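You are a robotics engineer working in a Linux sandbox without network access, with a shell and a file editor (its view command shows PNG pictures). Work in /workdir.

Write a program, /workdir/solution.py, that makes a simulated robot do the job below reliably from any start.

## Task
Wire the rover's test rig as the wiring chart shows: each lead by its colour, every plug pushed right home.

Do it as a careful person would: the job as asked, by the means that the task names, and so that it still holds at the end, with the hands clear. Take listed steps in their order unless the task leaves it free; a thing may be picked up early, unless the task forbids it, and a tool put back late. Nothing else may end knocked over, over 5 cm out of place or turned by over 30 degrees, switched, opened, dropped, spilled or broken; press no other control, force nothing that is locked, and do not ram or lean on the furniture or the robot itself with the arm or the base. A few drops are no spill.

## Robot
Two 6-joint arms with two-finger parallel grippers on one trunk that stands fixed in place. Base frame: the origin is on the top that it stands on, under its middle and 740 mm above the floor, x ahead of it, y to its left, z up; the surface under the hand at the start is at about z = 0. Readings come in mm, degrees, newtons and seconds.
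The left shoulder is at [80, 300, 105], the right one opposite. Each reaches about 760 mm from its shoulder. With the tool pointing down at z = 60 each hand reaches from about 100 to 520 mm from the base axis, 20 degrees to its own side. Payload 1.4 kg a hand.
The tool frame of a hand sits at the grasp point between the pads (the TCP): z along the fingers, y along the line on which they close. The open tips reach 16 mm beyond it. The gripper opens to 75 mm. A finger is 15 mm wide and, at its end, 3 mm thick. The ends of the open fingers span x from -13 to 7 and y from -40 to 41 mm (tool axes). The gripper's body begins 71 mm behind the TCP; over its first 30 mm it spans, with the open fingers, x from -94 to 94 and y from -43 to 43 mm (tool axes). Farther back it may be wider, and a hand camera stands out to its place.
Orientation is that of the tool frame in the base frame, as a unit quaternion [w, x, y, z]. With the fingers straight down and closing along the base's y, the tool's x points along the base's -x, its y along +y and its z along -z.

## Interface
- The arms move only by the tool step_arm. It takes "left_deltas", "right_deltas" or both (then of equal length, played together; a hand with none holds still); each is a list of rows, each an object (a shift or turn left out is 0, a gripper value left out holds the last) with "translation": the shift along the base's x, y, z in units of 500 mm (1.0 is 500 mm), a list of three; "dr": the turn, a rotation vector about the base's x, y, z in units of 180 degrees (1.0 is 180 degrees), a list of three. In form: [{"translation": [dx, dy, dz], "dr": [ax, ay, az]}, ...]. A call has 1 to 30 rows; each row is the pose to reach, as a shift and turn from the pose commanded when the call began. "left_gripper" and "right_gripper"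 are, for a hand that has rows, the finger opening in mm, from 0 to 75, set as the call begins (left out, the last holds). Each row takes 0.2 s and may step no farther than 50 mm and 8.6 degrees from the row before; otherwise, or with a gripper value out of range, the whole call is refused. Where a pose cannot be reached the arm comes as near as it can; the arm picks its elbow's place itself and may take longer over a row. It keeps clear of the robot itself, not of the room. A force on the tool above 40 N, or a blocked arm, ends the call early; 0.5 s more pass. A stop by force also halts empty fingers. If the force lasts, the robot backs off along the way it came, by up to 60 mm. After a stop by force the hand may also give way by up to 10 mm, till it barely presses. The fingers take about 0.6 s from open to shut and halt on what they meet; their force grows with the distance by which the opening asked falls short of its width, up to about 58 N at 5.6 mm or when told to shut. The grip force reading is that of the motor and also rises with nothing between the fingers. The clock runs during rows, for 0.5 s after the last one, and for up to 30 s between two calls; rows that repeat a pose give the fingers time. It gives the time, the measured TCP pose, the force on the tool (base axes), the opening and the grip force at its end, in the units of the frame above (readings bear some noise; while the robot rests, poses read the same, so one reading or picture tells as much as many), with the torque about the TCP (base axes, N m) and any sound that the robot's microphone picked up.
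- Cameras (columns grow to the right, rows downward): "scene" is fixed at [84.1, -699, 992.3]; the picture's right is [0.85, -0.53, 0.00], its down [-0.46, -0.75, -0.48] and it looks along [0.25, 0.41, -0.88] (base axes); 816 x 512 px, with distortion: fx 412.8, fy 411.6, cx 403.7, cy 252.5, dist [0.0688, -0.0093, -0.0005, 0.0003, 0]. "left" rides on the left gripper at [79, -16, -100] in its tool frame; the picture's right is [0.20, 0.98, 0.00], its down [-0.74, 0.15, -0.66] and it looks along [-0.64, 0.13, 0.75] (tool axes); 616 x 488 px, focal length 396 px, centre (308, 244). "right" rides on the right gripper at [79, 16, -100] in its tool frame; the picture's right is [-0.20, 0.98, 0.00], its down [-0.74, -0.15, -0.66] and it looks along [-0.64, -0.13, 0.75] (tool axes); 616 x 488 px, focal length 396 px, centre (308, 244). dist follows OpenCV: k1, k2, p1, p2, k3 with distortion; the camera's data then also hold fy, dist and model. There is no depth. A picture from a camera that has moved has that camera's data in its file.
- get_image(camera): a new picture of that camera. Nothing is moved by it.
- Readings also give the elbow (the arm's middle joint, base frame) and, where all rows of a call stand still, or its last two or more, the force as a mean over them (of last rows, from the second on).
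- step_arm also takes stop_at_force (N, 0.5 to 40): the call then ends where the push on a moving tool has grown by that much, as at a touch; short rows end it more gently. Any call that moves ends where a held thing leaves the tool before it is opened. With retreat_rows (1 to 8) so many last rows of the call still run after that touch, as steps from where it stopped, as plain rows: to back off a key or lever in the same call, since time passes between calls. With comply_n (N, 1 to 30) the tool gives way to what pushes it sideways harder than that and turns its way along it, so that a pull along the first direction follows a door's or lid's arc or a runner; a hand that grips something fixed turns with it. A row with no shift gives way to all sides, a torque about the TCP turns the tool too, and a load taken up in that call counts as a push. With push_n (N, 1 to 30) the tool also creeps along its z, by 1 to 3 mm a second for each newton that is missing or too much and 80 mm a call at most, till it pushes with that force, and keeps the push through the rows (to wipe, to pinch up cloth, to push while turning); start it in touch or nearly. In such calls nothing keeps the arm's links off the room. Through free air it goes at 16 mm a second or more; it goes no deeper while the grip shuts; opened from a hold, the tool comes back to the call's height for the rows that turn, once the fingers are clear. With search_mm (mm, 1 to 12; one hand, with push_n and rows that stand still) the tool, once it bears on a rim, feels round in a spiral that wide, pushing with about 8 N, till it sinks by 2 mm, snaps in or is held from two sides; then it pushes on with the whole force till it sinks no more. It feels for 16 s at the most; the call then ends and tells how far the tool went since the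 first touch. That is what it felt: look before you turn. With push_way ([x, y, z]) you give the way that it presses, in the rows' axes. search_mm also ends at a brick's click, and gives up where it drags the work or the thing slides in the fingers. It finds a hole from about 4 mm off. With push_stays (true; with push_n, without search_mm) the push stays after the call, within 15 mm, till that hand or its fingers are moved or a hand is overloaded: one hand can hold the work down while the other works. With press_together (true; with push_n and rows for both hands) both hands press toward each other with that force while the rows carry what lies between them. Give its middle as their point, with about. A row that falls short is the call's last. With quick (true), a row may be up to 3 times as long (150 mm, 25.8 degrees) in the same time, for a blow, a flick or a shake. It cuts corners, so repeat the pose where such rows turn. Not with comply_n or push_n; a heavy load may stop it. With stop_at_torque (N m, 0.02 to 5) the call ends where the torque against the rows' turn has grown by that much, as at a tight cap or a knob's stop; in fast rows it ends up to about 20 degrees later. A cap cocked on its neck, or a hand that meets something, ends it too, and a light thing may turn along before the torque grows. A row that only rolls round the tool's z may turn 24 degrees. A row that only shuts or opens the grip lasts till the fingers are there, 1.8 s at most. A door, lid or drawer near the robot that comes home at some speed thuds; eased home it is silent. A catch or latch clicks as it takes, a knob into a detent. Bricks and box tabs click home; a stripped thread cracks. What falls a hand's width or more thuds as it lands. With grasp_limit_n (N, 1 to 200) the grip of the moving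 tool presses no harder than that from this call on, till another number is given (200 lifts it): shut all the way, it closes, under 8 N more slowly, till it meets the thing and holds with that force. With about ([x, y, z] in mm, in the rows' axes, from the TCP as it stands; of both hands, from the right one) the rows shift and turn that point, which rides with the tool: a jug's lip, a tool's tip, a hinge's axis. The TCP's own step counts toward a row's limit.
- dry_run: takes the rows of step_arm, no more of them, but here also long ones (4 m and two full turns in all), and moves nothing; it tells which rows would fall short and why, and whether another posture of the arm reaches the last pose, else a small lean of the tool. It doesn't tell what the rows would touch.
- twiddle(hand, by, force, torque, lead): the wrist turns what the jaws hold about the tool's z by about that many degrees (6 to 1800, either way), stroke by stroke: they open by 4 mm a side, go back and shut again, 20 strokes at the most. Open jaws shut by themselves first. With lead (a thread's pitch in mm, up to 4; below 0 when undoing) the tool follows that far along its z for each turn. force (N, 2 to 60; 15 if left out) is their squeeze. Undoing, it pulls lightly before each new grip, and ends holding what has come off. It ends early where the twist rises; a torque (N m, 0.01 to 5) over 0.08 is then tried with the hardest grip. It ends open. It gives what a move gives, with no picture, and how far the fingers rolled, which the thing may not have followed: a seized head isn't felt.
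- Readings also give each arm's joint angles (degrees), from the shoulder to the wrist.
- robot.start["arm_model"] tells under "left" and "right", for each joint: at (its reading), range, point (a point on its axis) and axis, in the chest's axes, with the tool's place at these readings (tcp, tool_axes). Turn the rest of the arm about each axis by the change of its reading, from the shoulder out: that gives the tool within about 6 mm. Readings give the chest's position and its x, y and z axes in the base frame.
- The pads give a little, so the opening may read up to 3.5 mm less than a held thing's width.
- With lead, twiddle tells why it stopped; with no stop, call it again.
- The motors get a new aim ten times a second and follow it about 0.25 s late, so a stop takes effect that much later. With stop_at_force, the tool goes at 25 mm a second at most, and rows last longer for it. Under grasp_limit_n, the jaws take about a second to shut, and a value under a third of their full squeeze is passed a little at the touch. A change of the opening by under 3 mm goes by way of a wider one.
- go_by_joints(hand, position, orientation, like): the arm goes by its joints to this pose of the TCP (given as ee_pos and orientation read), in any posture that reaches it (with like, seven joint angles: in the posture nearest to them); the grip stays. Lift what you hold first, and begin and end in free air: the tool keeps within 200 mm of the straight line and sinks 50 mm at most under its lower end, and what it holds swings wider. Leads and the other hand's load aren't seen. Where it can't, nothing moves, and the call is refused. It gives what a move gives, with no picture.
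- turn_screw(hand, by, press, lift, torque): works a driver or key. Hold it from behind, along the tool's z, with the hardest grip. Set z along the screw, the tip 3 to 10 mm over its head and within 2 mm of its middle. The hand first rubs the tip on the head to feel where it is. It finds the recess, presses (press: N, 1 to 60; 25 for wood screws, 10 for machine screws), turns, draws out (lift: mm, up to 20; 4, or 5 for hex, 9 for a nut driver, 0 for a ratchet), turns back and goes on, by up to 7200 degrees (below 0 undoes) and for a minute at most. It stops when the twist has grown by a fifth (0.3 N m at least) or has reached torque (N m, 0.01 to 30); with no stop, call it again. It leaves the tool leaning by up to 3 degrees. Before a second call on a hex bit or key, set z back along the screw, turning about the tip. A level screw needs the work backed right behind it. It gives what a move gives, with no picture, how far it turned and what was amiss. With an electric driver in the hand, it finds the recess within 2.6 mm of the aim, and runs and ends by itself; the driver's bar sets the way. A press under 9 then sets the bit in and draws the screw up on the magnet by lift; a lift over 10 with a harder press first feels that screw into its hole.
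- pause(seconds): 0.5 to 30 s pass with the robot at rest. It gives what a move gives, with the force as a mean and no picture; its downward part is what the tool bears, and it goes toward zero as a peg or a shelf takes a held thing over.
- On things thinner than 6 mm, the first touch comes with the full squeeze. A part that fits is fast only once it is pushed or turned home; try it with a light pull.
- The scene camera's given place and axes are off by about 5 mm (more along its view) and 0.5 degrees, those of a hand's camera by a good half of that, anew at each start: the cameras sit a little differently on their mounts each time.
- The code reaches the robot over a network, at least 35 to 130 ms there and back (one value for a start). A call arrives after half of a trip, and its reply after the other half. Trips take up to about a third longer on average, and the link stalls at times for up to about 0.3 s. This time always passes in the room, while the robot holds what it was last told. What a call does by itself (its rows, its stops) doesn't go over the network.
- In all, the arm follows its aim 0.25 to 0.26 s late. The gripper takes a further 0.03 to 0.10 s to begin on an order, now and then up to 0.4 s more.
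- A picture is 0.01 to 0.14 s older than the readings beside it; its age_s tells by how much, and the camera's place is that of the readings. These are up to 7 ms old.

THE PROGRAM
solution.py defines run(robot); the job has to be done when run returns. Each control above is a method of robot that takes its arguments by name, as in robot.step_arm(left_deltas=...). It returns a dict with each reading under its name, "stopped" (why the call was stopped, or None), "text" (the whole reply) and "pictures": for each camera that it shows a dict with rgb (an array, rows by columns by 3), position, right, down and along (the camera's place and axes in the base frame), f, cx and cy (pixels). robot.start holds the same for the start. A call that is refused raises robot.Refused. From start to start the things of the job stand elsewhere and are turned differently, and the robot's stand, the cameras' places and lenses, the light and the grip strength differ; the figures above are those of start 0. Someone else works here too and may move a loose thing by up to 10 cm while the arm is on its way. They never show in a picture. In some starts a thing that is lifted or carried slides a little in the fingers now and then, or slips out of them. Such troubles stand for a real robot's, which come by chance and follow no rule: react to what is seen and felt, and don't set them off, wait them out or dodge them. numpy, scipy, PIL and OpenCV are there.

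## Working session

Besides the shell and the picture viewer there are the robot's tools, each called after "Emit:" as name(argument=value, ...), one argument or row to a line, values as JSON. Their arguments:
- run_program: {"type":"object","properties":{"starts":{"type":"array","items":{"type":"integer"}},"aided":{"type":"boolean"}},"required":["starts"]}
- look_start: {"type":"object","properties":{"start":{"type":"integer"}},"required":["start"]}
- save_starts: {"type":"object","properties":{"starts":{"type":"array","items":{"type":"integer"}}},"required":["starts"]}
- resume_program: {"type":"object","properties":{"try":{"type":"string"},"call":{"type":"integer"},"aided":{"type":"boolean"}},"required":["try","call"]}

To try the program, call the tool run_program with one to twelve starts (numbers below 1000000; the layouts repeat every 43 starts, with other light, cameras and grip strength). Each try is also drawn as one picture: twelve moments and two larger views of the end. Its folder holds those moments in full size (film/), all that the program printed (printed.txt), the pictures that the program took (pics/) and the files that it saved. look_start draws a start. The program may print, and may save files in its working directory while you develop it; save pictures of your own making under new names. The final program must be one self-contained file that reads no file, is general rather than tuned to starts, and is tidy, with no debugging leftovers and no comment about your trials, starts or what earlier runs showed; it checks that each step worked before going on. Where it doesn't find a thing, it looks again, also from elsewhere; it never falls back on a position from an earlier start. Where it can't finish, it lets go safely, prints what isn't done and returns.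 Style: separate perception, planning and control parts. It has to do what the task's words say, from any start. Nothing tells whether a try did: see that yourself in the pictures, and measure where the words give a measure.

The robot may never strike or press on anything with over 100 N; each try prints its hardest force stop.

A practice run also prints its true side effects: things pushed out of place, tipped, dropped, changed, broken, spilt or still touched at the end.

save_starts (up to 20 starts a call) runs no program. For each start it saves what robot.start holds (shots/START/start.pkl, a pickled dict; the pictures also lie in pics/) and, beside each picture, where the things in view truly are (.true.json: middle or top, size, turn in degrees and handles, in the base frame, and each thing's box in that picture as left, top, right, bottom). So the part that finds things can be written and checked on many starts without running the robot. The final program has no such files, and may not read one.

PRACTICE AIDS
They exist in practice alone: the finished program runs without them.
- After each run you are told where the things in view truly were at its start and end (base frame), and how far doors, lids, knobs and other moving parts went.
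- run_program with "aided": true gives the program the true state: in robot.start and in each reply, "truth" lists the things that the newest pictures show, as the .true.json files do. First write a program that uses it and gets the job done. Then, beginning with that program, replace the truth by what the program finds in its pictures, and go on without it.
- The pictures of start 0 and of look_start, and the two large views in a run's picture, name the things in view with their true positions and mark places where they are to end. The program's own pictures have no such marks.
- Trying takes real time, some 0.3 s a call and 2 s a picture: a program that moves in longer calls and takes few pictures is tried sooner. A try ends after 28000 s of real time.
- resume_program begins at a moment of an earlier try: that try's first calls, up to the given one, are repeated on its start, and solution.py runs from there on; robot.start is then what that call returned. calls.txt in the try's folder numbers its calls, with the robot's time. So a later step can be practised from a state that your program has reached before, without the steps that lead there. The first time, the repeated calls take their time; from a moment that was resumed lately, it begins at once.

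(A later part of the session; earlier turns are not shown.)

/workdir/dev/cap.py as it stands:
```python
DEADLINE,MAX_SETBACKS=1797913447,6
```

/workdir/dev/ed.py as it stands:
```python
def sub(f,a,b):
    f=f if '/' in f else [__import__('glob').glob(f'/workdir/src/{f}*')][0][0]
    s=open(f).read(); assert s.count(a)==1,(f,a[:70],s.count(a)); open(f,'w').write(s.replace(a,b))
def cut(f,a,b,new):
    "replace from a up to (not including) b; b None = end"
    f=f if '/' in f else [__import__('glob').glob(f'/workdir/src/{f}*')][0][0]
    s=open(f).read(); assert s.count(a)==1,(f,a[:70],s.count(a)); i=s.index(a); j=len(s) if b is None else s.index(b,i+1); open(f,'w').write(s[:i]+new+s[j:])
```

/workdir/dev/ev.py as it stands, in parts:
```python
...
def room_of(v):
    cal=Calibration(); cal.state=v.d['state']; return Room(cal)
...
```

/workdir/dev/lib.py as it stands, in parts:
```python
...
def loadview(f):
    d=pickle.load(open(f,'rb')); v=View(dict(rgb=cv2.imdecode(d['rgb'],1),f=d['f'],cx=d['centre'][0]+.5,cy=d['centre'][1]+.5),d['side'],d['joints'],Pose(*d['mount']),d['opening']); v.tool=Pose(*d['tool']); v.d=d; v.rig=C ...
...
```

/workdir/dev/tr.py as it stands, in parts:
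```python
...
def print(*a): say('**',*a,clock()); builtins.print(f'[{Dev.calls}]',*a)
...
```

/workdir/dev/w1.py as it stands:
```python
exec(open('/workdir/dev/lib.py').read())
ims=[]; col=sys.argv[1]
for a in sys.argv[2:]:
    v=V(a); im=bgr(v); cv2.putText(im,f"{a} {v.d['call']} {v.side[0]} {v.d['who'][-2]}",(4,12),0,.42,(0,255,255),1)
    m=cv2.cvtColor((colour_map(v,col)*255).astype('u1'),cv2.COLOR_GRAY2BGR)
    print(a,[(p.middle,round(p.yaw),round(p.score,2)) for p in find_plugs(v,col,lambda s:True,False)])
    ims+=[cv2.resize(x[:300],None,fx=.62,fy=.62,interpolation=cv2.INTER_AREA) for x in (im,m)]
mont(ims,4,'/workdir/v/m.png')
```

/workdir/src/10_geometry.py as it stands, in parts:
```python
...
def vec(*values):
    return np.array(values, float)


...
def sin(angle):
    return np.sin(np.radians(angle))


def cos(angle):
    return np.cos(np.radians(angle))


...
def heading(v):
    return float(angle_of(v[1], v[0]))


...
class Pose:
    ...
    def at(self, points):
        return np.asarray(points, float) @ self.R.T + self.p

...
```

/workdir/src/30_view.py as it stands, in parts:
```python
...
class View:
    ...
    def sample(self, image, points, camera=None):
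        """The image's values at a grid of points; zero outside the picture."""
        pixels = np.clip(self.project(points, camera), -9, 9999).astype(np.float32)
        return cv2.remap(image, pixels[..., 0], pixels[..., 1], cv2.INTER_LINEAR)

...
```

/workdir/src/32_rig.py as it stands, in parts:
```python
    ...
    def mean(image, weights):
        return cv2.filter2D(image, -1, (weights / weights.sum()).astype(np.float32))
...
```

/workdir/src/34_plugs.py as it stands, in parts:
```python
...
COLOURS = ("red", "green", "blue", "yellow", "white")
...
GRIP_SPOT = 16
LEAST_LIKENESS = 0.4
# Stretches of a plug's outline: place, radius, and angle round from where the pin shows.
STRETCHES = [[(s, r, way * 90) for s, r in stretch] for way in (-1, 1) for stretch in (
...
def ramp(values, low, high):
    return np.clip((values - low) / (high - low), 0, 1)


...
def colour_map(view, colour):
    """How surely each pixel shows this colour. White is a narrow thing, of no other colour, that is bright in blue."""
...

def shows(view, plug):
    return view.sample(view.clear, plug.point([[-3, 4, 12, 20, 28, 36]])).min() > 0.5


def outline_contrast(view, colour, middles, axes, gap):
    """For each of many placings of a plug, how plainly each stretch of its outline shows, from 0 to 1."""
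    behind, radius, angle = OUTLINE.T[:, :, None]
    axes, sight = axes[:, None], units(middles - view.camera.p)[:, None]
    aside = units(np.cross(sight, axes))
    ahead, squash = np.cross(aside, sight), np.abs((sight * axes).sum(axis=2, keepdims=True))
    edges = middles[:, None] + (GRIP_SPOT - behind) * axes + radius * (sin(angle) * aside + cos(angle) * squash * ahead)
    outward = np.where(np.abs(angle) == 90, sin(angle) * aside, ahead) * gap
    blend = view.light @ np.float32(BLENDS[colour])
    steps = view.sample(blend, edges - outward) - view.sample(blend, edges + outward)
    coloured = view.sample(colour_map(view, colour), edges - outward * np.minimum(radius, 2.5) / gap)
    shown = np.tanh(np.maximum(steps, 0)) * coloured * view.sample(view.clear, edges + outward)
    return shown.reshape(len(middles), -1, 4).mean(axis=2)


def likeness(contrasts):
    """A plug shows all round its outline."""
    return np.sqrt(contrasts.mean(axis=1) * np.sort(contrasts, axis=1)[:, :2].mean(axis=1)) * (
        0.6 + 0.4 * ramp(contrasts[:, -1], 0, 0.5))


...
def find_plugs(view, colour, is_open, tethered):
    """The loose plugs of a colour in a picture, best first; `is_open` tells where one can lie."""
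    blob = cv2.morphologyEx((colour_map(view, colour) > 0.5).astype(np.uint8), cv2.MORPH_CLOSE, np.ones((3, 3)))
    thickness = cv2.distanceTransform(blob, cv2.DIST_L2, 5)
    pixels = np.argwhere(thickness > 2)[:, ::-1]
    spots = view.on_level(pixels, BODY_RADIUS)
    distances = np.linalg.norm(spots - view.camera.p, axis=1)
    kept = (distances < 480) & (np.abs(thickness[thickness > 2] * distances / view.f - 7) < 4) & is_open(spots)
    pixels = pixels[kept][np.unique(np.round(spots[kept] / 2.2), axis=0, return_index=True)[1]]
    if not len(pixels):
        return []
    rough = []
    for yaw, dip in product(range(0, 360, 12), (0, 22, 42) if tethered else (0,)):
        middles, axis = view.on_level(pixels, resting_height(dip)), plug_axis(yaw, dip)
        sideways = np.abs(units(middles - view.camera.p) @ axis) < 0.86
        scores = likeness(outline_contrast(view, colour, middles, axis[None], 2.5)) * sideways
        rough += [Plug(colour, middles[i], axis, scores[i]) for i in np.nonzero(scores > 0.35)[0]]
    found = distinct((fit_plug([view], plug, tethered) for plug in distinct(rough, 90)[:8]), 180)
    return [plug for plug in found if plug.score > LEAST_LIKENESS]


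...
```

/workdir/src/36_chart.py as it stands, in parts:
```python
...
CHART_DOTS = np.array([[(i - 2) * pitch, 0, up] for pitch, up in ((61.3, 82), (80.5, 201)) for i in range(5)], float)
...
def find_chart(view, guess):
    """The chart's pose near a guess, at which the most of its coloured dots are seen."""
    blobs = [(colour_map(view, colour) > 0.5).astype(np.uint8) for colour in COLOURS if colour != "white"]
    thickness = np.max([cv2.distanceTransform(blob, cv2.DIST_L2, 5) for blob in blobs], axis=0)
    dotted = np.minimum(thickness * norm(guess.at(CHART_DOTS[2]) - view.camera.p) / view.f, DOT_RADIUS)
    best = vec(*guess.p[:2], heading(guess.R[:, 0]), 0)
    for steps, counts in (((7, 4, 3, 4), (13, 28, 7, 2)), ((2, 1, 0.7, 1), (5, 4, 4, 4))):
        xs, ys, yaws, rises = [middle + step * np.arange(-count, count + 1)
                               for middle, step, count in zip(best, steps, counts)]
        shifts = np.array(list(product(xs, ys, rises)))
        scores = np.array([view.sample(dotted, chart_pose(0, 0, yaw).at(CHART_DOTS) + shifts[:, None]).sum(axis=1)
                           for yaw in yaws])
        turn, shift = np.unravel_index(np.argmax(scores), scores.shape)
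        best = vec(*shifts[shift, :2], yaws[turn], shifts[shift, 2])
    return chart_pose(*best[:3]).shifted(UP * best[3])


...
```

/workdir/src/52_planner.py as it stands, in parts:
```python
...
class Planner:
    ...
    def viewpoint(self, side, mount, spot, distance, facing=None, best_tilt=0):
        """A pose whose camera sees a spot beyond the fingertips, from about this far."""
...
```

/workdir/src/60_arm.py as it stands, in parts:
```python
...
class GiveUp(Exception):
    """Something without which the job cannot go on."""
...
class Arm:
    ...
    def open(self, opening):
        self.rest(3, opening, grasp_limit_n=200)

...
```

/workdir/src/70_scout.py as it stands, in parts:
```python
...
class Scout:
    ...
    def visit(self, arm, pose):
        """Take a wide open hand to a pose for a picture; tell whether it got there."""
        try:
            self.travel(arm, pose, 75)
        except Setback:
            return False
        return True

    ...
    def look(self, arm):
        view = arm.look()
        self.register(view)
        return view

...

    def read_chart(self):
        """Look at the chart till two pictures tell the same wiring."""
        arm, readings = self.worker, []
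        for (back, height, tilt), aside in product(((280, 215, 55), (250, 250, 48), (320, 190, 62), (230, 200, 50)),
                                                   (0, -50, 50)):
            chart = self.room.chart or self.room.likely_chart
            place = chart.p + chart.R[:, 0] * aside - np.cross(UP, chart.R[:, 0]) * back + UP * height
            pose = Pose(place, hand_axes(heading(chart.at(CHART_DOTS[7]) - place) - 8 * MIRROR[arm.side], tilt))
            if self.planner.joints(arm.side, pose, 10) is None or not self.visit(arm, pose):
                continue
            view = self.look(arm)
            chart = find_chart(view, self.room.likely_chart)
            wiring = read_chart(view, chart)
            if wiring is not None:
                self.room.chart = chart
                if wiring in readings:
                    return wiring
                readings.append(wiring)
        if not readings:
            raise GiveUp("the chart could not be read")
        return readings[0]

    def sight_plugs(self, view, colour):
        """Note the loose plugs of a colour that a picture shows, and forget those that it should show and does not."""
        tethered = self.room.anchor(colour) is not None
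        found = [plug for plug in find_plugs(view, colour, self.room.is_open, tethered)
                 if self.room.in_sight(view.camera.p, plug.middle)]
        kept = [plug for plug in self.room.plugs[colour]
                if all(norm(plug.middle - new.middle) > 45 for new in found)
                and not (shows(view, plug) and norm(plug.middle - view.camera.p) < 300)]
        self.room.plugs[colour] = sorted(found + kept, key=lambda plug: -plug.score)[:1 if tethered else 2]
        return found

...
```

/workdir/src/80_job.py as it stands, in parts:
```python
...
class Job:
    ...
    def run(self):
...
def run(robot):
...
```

```bash
cd /workdir; python3 dev/w1.py yellow 42/6:358 42/6:359 42/10:483 42/4:610 | cut -c1-200; cp v/m.png v/a.png; python3 dev/w1.py green 42/11:170 42/11:171 42/5:154 42/0:51| cut -c1-200; python3 -c "
import cv2,numpy as np
cv2.imwrite('v/m.png',np.vstack([cv2.imread('v/%s.png'%k) for k in 'am']))"
```

```text
42/6:358 []
42/6:359 [(array([ 91.57, 655.88,   4.8 ]), 180, 0.84)]
42/10:483 [(array([377.37, 102.46,  -2.34]), 3, 0.63)]
42/4:610 [(array([416.62,  52.13,  -2.33]), -2, 0.71)]
42/11:170 [(array([  22.49, -120.18,    1.91]), 175, 0.48)]
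42/11:171 []
42/5:154 [(array([ 220.31, -441.36,    2.53]), -118, 0.5)]
42/0:51 [(array([ 500.88, -549.87,   -0.52]), -5, 0.46)]
```

View /workdir/v/m.png

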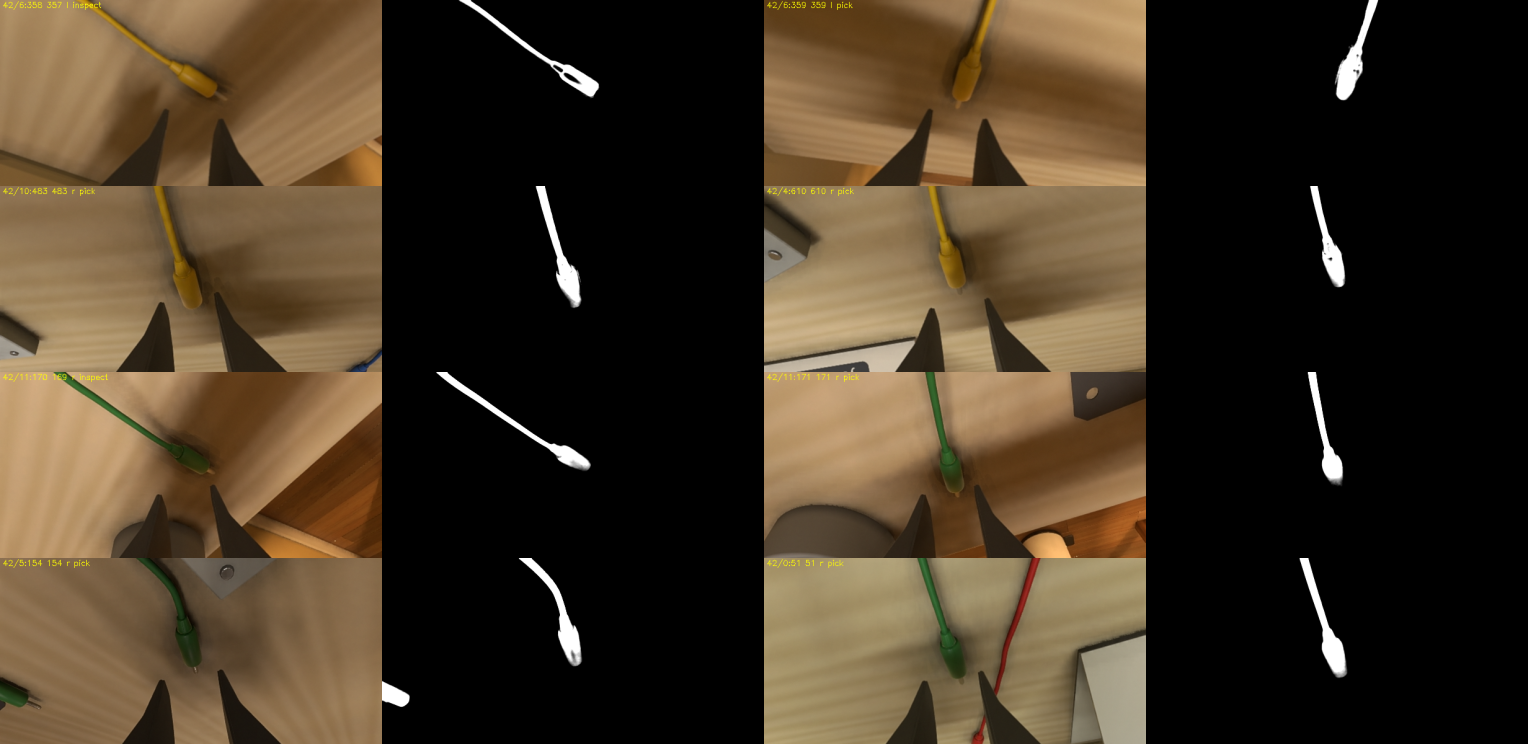

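```bash
cd /workdir; python3 - <<'E'
exec(open('dev/ed.py').read())
cut('34','''    coloured = view.sample(colour_map''','''def likeness''','''    shown = np.tanh(np.maximum(steps, 0)) * view.sample(view.clear, edges + outward)
    coloured = view.sample(colour_map(view, colour), edges - outward * np.minimum(radius, 2.5) / gap)
    return shown.reshape(len(middles), -1, 4).mean(axis=2) * ramp(coloured.mean(axis=1, keepdims=True), 0.2, 0.8)


''')
sub('34','cv2.MORPH_CLOSE, np.ones((3, 3)))','cv2.MORPH_CLOSE, np.ones((9, 9)))')
sub('34','LEAST_LIKENESS = 0.4\n','')
sub('34','plug.score > LEAST_LIKENESS','plug.score > (0.55 if colour == "white" else 0.4)')
sub('34','np.nonzero(scores > 0.35)','np.nonzero(scores > 0.3)')
sub('34','''def shows(view''','''def colour_of(view, points):
    """The colour of each row of points, by its place in COLOURS; what has no other colour counts as white."""
    shares = [view.sample(colour_map(view, colour), points).mean(axis=1) for colour in COLOURS[:-1]]
    return np.argmax(shares + [np.full(len(points), 0.25)], axis=0)


def shows(view''')
sub('36','(((7, 4, 3, 4), (13, 28, 7, 2)), ((2, 1, 0.7, 1), (5, 4, 4, 4)))','(((9, 4, 4, 4), (10, 28, 5, 5)), ((3, 1, 1, 1), (5, 4, 4, 4)))')
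cut('36','def read_chart',None,'''def dot_votes(view, chart):
    """For each of the chart's dots, a one under the colour that it is seen to have; None if the chart is not there."""
    patches = chart.at(CHART_DOTS[:, None] + [vec(cos(angle), 0, sin(angle)) * 3 for angle in range(0, 360, 10)])
    colours, shown = colour_of(view, patches), view.sample(view.clear, patches).min(axis=1) > 0.5
    blank = shown & (colours == COLOURS.index("white"))
    if shown.sum() < 7 or max(blank[:5].sum(), blank[5:].sum()) > 1:
        return None
    return np.eye(len(COLOURS))[colours] * shown[:, None]


def wiring_of(votes, lead):
    """For each colour, the hub's socket and the device's socket, if one colour leads by so many votes at each dot."""
    ranked, colours = np.sort(votes, axis=1), votes.argmax(axis=1).tolist()
    if (ranked[:, -1] - ranked[:, -2]).min() < lead or len(set(colours[:5])) < 5 or len(set(colours[5:])) < 5:
        return None
    return {colour: (colours.index(i), colours.index(i, 5)) for i, colour in enumerate(COLOURS)}


''')
cut('70','    def read_chart','    def sight_plugs','''    def read_chart(self):
        """Look at the chart from one place after another till the colour of each of its dots has been seen twice."""
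        arm, votes = self.worker, np.zeros((len(CHART_DOTS), len(COLOURS)))
        for distance, turn in product((380, 440, 320), (0, -15, 15, -30, 30)):
            chart = self.room.chart or self.room.likely_chart
            pose = self.planner.viewpoint(arm.side, arm.mount, chart.at(vec(0, -45, 150)), distance,
                                          heading(chart.R[:, 1]) + turn, 50)
            if pose is None or not self.visit(arm, pose):
                continue
            view = self.look(arm)
            chart = find_chart(view, self.room.likely_chart)
            seen = dot_votes(view, chart)
            if seen is not None:
                self.room.chart, votes = chart, votes + seen
            if wiring_of(votes, 2):
                break
        wiring = wiring_of(votes, 1)
        if wiring is None:
            raise GiveUp("the chart could not be read")
        return wiring

''')
E
cat > dev/e22.py <<'E'
exec(open('/workdir/dev/ev.py').read())
def one(run):
    out=[]; votes=np.zeros((10,5))
    for f in sorted(glob.glob(run+'/views/*.pkl'))[:30]:
        if pickle.load(open(f,'rb'))['who'][-2]!='read_chart': continue
        v=loadview(f); ch=find_chart(v,room_of(v).likely_chart); s=dot_votes(v,ch)
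        if s is not None: votes+=s
        out.append(('-' if s is None else ''.join('rgbyw'[r.argmax()] if r.any() else '.' for r in s))+' %d,%d,%d,%d'%(*ch.p,heading(ch.R[:,0])))
    return run[5:],out,wiring_of(votes,2) is not None
with mp.Pool(2) as P:
    for r in P.map(one,sorted(glob.glob('runs/042*'))): print(*r)
E
export OMP_NUM_THREADS=1; python3 dev/e22.py; python3 dev/ev.py 042 white green | cut -c1-420
```

```text
042_start0 ['yrwgbrgywb 492,-253,2,-85', 'yrwgbrgywb 495,-256,-3,-85'] True
042_start1 ['yrwgbrgywb 514,178,0,-90', 'yrwgbrgywb 511,186,-9,-92'] True
042_start10 ['yrwgbrgywb 468,-154,1,-100', 'yrwgbr.ywb 468,-153,0,-100', 'yrwgbrgywb 465,-153,-3,-100'] True
042_start11 ['yrwgbrgywb 461,-246,-4,-83', 'yrwgbrgywb 464,-246,-5,-84'] True
042_start2 ['yrwgbrgywb 478,-171,0,-94', 'yrwgbrgywb 478,-174,0,-94'] True
042_start3 ['yrwgbrgywb 530,-124,1,-88', 'yrwgbrgywb 533,-126,-1,-89'] True
042_start4 ['yrwgbrgywb 486,-221,0,-93', 'yrwgbrgywb 483,-223,-7,-93'] True
042_start5 ['.rwgbrgywb 483,-186,-1,-89', 'yrwgbrgywb 480,-186,1,-89', 'yrwgbrgywb 477,-186,-10,-88'] True
042_start6 ['yrwgbrgywb 467,152,2,-87', 'yrwgbrgywb 473,156,1,-87'] True
042_start7 ['yrwgbrgywb 469,-187,-3,-86', 'yrwgbrgywb 475,-189,-7,-86'] True
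042_start8 ['- 466,162,0,-77', '- 481,163,1,-77', '- 475,164,8,-79', '- 475,161,2,-76', 'yrwgb.gy.w 466,162,9,-77', 'yrwgbrgy.b 472,166,0,-80'] False
042_start9 ['- 536,-214,-14,-82', 'yrwgbrg.wb 536,-201,-5,-89', '- 500,-307,6,-89', '- 536,-204,-10,-81', 'yrwgbrg.wb 536,-207,-5,-86', '.rwgbrgywb 539,-224,-23,-87', 'yrwgb.g.wb 533,-198,-11,-85', 'yrwgb.g.wb 533,-204,-2,-86', 'yrwgbrg.wb 539,-213,-18,-88'] False
white [(('inspect', 'false'), 5), (('inspect', 'hit'), 37), (('inspect', 'miss'), 1), (('pick', 'false'), 7), (('pick', 'hit'), 26), (('view_of', 'false'), 12), (('view_of', 'hit'), 62), (('view_of', 'miss'), 4)] time 0.88
 score pct [0.67 0.83 0.95] yaw err [ 1.14  9.35 46.46] along [-12.63  -8.3    0.58  17.    19.68]
 false scores [0.98 0.92 0.86 0.84 0.68 0.64 0.63 0.62 0.61 0.61 0.6  0.6  0.6  0.59 0.59 0.59 0.58 0.58 0.57 0.57 0.56 0.56 0.55 0.55] 
 low hits [0.63 0.64 0.67 0.67 0.68 0.79 0.81 0.81 0.82 0.82 0.82 0.83 0.83 0.83 0.84 0.84]
 miss 42/10:134v 42/10:179v 42/10:212v 42/10:214i 42/7:49v
 false 42/7:49(0.98) 42/1:168(0.92) 42/7:49(0.86) 42/6:135(0.84) 42/11:268(0.68) 42/10:136(0.64) 42/1:168(0.63) 42/1:190(0.62) 42/5:105(0.61) 42/4:518(0.61) 42/10:185(0.60) 42/11:40(0.60) 42/1:190(0.60) 42/10:181(0.59) 42/3:409(0.59) 42/10:136(0.59) 42/6:291(0.58) 42/10:181(0.58) 42/10:183(0.57) 42/0:429(0
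green [(('inspect', 'false'), 4), (('inspect', 'hit'), 36), (('inspect', 'miss'), 3), (('pick', 'false'), 4), (('pick', 'hit'), 35), (('pick', 'miss'), 5), (('view_of', 'false'), 1), (('view_of', 'hit'), 70), (('view_of', 'miss'), 3)] time 0.25
 score pct [0.55 0.7  0.85] yaw err [ 1.68  9.8  68.32] along [-18.2  -13.47   1.92  13.81  19.27]
 false scores [0.87 0.85 0.85 0.79 0.76 0.74 0.65 0.59 0.45] 
 low hits [0.45 0.48 0.5  0.57 0.58 0.59 0.62 0.64 0.64 0.64 0.66 0.67 0.68 0.69 0.7  0.71]
 miss 42/0:117v 42/5:51p 42/5:64i 42/5:66p 42/5:86i 42/5:105i 42/5:107p 42/5:154p 42/7:35v 42/7:57p 42/7:120v
 false 42/5:64(0.87) 42/5:105(0.85) 42/5:107(0.85) 42/5:51(0.79) 42/11:121(0.76) 42/5:154(0.74) 42/5:105(0.65) 42/7:57(0.59) 42/5:86(0.45)
```

```bash
cd /workdir; ls; wc -l src/*.py; cat mk.sh dv.sh lg.sh
```

```text
__pycache__
dev
dv.sh
lay.py
lg.sh
m.py
mk.sh
mont.py
old
pics
runs
shots
solution.py
src
start0
v
z.py
   130 src/10_geometry.py
    74 src/20_kinematics.py
   105 src/30_view.py
   186 src/32_rig.py
   162 src/34_plugs.py
   108 src/35_held.py
    49 src/36_chart.py
   125 src/50_room.py
   271 src/52_planner.py
   188 src/60_arm.py
   199 src/70_scout.py
   206 src/72_hands.py
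   199 src/74_insert.py
   197 src/80_job.py
  2199 total
#!/bin/bash
# mk.sh dev files... : development build; no arguments: the clean program
cd /workdir; if [ $# -gt 0 ]; then cat src/*.py dev/hooks.py "$@" > solution.py; else cat src/*.py > solution.py; fi; python3 -m py_compile solution.py
#!/bin/bash
# dv.sh minutes setbacks : development build that stops after so many minutes from now
cd /workdir; echo "DEADLINE,MAX_SETBACKS=$(( $(date +%s) + $1*60 )),$2" > dev/cap.py; ./mk.sh dev/cap.py dev/tr.py
#!/bin/bash
# lg.sh run : compact log
grep -v -E "press |aim \[|heard: (snap|pop)|approach|^\[[0-9]+\] > pick|^\[[0-9]+\] rig .*[0-9]$|SETBACK in" runs/$1/log.txt | sed -e 's/  */ /g' -e 's/\. / /g' -e 's/\.\]/]/g' -e 's/\[ /[/g' | cut -c1-${2:-150}
```

```bash
cd /workdir; cat src/00* src/10* src/20* src/30*
```

```text
"""Wire the rover's test rig as its chart shows.

The arm nearest the rig picks a plug up where it lies, swivels it in a light grip against
the rig's edge until it points along the fingers, aims it with the hand camera and pushes it
home. The other arm only brings leads within reach. The soft arms are calibrated on the
rig's sockets and labels as the work goes on.

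Lengths are in mm, angles in degrees, forces in N.
"""
from contextlib import suppress
from dataclasses import dataclass
from itertools import product

import cv2
import numpy as np
from scipy.optimize import least_squares
from scipy.spatial.transform import Rotation

# ======================================================================================
# Geometry
# ======================================================================================

UP = np.array([0., 0., 1.])
ORIGIN = np.zeros(3)
FINGERS_DOWN = np.diag([-1., 1., -1.])


def vec(*values):
    return np.array(values, float)


def norm(v):
    return float(np.linalg.norm(v))


def unit(v):
    return np.asarray(v, float) / max(norm(v), 1e-9)


def units(vectors):
    return vectors / np.linalg.norm(vectors, axis=-1, keepdims=True)


def sin(angle):
    return np.sin(np.radians(angle))


def cos(angle):
    return np.cos(np.radians(angle))


def angle_of(y, x):
    return np.degrees(np.arctan2(y, x))


def wrap(angle):
    return (angle + 180) % 360 - 180


def heading(v):
    return float(angle_of(v[1], v[0]))


def level(yaw):
    """The level unit vector with this heading."""
    return vec(cos(yaw), sin(yaw), 0)


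def rot_x(angle):
    c, s = cos(angle), sin(angle)
    return np.array([[1, 0, 0], [0, c, -s], [0, s, c]])


def rot_y(angle):
    c, s = cos(angle), sin(angle)
    return np.array([[c, 0, s], [0, 1, 0], [-s, 0, c]])


def rot_z(angle):
    c, s = cos(angle), sin(angle)
    return np.array([[c, -s, 0], [s, c, 0], [0, 0, 1]])


def rot(turn):
    """The matrix of a rotation vector."""
    return cv2.Rodrigues(np.radians(np.asarray(turn, float)))[0]


def turn_of(matrix):
    """The rotation vector of a matrix."""
    return Rotation.from_matrix(matrix).as_rotvec(degrees=True)


def hand_axes(yaw, tilt):
    """Tool axes with the camera facing along yaw and the fingers tilted ahead from straight down."""
    return rot_z(yaw) @ rot_y(-tilt) @ FINGERS_DOWN


@dataclass
class Pose:
    """A frame: its origin and its axes as columns."""
    p: np.ndarray
    R: np.ndarray

    @classmethod
    def placing(cls, point, place, axes):
        """The pose with these axes that has its own `point` at `place`."""
        return cls(np.asarray(place, float) - axes @ point, axes)

    def __matmul__(self, other):
        return Pose(self.at(other.p), self.R @ other.R)

    def at(self, points):
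        return np.asarray(points, float) @ self.R.T + self.p

    def local(self, points):
        return (np.asarray(points, float) - self.p) @ self.R

    def inverse(self):
        return Pose(self.local(ORIGIN), self.R.T)

    def shifted(self, shift):
        return Pose(self.p + shift, self.R)

    def towards(self, other, share, about=ORIGIN):
        """A pose on the way to another, on which the point `about` goes straight."""
        axes = rot(turn_of(other.R @ self.R.T) * share) @ self.R
        return Pose.placing(about, self.at(about) * (1 - share) + other.at(about) * share, axes)


# ======================================================================================
# The robot's build
# ======================================================================================

SIDES = ("left", "right")
MIRROR = {"left": -1, "right": 1}
FOOT = {"left": vec(60, 300, 0), "right": vec(60, -300, 0)}
SHOULDER = vec(20, 0, 105)
UPPER_ARM = vec(0, 0, 264)
FOREARM = vec(245, 0, 60)
WRIST_DROP = 74
WRIST_TO_TCP = vec(44, 0, 166.3)
JOINT_MIN = vec(-148, -88, 2, -88, 2, -118)
JOINT_MAX = vec(173, 118, 175, 88, 178, 118)
STIFFNESS = vec(80, 80, 80, 10, 10, 10)          # N m per radian
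FINGER_APEX = vec(5, 1.2, 15.3)                  # as the camera sees it; y from the pad's face
FINGER_HULL = np.array([[6, 0, 16], [6, 3, 16], [-8, 0, 16], [-8, 3, 16], [6, 8, -16], [6, 23, -50],
                        [6, 0, -72], [6, 24, -72], [-60, 0, -40], [-60, 18, -40]], float)


def skeleton(side, q):
    """Shoulder, elbow, forearm's end and wrist, and the tool's pose, at these joint angles."""
    m = MIRROR[side]
    turret = rot_z(m * q[0])
    shoulder = FOOT[side] + turret @ SHOULDER
    elbow = shoulder + turret @ rot_y(q[1]) @ UPPER_ARM
    knuckle = elbow + turret @ rot_y(q[1] + q[2] - 90) @ FOREARM
    hang = turret @ rot_y(q[1] + q[2] + q[3] - 180)
    wrist = knuckle - WRIST_DROP * hang[:, 2]
    axes = hang @ rot_x(m * (90 - q[4])) @ rot_z(-m * q[5]) @ FINGERS_DOWN
    return np.array([shoulder, elbow, knuckle, wrist]), Pose(wrist + axes @ WRIST_TO_TCP, axes)


def forward(side, q):
    return skeleton(side, q)[1]


def inverse(side, pose):
    """The elbow-up joint angles for a tool pose, whatever their limits; None if it is too far."""
    m = MIRROR[side]
    wrist = pose.at(-WRIST_TO_TCP) - FOOT[side]
    azimuth = heading(wrist)
    axes = rot_z(-azimuth) @ pose.R
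    lean = np.degrees(np.arcsin(np.clip(axes[1, 2], -1, 1)))
    pitch = angle_of(-axes[0, 2], -axes[2, 2])
    roll = heading((rot_x(-lean) @ rot_y(-pitch) @ axes @ FINGERS_DOWN)[:, 0])
    out = norm(wrist[:2]) + WRIST_DROP * sin(pitch) - SHOULDER[0]
    up = wrist[2] + WRIST_DROP * cos(pitch) - SHOULDER[2]
    span, upper, fore = np.hypot(out, up), norm(UPPER_ARM), norm(FOREARM)
    if not 20 < span < upper + fore:
        return None
    line = angle_of(out, up)
    shoulder = line - np.degrees(np.arccos((upper ** 2 + span ** 2 - fore ** 2) / (2 * upper * span)))
    slope = line + np.degrees(np.arccos((fore ** 2 + span ** 2 - upper ** 2) / (2 * fore * span)))
    elbow = slope - angle_of(FOREARM[0], FOREARM[2]) + 90 - shoulder
    return vec(m * azimuth, shoulder, elbow, pitch - shoulder - elbow + 180, 90 - m * lean, -m * roll)


def jacobian(side, q, point):
    """How a point of the tool moves with each joint, in mm per degree."""
    here = forward(side, q).at(point)
    return np.array([(forward(side, q + step).at(point) - here) / 0.01 for step in np.eye(6) * 0.01]).T


def tool_reading(reply, side):
    w, x, y, z = reply[side + "_orientation"]
    return Pose(vec(*reply[side + "_ee_pos"]), Rotation.from_quat([x, y, z, w]).as_matrix())


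def camera_reading(picture):
    axes = np.array([picture["right"], picture["down"], picture["along"]], float).T
    return Pose(vec(*picture["position"]), Rotation.from_matrix(axes).as_matrix())


# ======================================================================================
# Perception: pictures
# ======================================================================================

class View:
    """A hand camera's picture, with the tool's pose and the camera's place on the tool."""

    def __init__(self, picture, side, joints, mount, opening):
        self.rgb = picture["rgb"].astype(np.float32)
        self.grey = self.rgb.mean(axis=2)
        self.smooth = cv2.GaussianBlur(self.rgb, (0, 0), 0.7)
        self.light = np.log(self.smooth + 6)
        self.f = picture["f"]
        self.centre = vec(picture["cx"], picture["cy"]) - 0.5
        self.side, self.joints, self.mount, self.opening = side, joints, mount, opening
        self.tool = forward(side, joints)
        self.clear = self._beside_hand()
        self.maps = {}

    @property
    def camera(self):
        return self.tool @ self.mount

    def project(self, points, camera=None):
        seen = (camera or self.camera).local(points)
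        return seen[..., :2] / np.maximum(seen[..., 2:], 1) * self.f + self.centre

    def rays(self, pixels, camera=None):
        flat = (np.asarray(pixels, float) - self.centre) / self.f
        return np.concatenate([flat, np.ones_like(flat[..., :1])], axis=-1) @ (camera or self.camera).R.T

    def on_level(self, pixels, height):
        """Where the pixels' rays meet a level plane."""
        eye, rays = self.camera.p, self.rays(pixels)
        return eye + rays * (height - eye[2]) / np.minimum(rays[..., 2:], -1e-3)

    def sample(self, image, points, camera=None):
        """The image's values at a grid of points; zero outside the picture."""
        pixels = np.clip(self.project(points, camera), -9, 9999).astype(np.float32)
        return cv2.remap(image, pixels[..., 0], pixels[..., 1], cv2.INTER_LINEAR)

    def top_view(self, image, corner, cell, size):
        """The image laid out in square cells on the x-y plane of the frame `corner`."""
        seen = self.camera.inverse() @ corner
        lens = np.array([[self.f, 0, self.centre[0]], [0, self.f, self.centre[1]], [0, 0, 1]])
        return cv2.warpPerspective(image, lens @ np.c_[seen.R[:, :2] * cell, seen.p], size,
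                                   flags=cv2.INTER_LINEAR | cv2.WARP_INVERSE_MAP)

    def _beside_hand(self):
        """One where the picture shows the room, zero where it shows the gripper."""
        mask = np.ones(self.grey.shape, np.float32)
        parts = [(FINGER_HULL + vec(0, self.opening / 2, 0)) * vec(1, way, 1) for way in (-1, 1)]
        fingers = [part[rows] for part in parts for rows in ([0, 1, 2, 3, 4, 8], [0, 4, 5, 6, 7, 8, 9])]
        palm = np.array([[8, y, z] for y in (-70, 70) for z in (-63, -95)], float)
        for part in fingers + [palm]:
            outline = np.clip(self.project(part, self.mount), -2000, 2000).astype(np.int32)
            cv2.fillConvexPoly(mask, cv2.convexHull(outline), 0)
        return mask


def grid(first, second, height=0.):
    """Level points in rows of `second` and columns of `first`."""
    a, b = np.meshgrid(first, second)
    return np.stack([a, b, np.full_like(a, height, dtype=float)], axis=-1)


def peaks(score, radius, count, least):
    """Columns and rows of the highest local maxima."""
    tops = (score >= cv2.dilate(score, np.ones((2 * radius + 1,) * 2, np.uint8))) & (score > least)
    rows, cols = np.nonzero(tops)
    best = np.argsort(-score[rows, cols])[:count]
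    return list(zip(cols[best], rows[best]))


def fine_peak(score, col, row):
    """A peak's column and row to a fraction of a cell."""
    def vertex(three):
        if len(three) < 3:
            return 0
        return np.clip(0.5 * (three[0] - three[2]) / (three[0] - 2 * three[1] + three[2] - 1e-9), -1, 1)
    return vec(col + vertex(score[row, max(col - 1, 0):col + 2]), row + vertex(score[max(row - 1, 0):row + 2, col]))


def measure_mount(view):
    """The camera's true place on the tool, from the open fingers' tips; None if they do not stand out."""
    across, along = np.arange(-12, 12, 0.2), np.arange(14, -14, -0.2)
    tips, pixels = [], []
    for way in (-1, 1):
        tip = (FINGER_APEX + vec(0, view.opening / 2, 0)) * vec(1, way, 1)
        points = tip + grid(across, along)[..., [2, 0, 1]]
        patch = view.sample(view.rgb.max(axis=2), points, view.mount)
        finger = patch < (np.median(patch) + np.percentile(patch[-20:], 10)) / 2
        _, parts = cv2.connectedComponents(finger.astype(np.uint8))
        finger = parts == np.argmax(np.bincount(parts[-1][finger[-1]], minlength=1))
        widths = finger.sum(axis=1) * 0.2
        top = len(widths) - int(np.argmax(widths[::-1] < 1))
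        if not (10 < top < len(widths) - 21 and 1.2 < widths[top + 5] < 4.5 and 2.2 < widths[top + 20] < 7):
            return None
        tips.append(tip)
        pixels.append(view.project(points[top, int(np.nonzero(finger[top + 5])[0].mean())], view.mount))
    fit = least_squares(lambda shift: np.r_[
        (view.project(tips, view.mount.shifted(shift)) - pixels).ravel(), shift / 6], ORIGIN)
    return view.mount.shifted(fit.x) if fit.cost < 6 else None

cat: 'src/00*': No such file or directory
```

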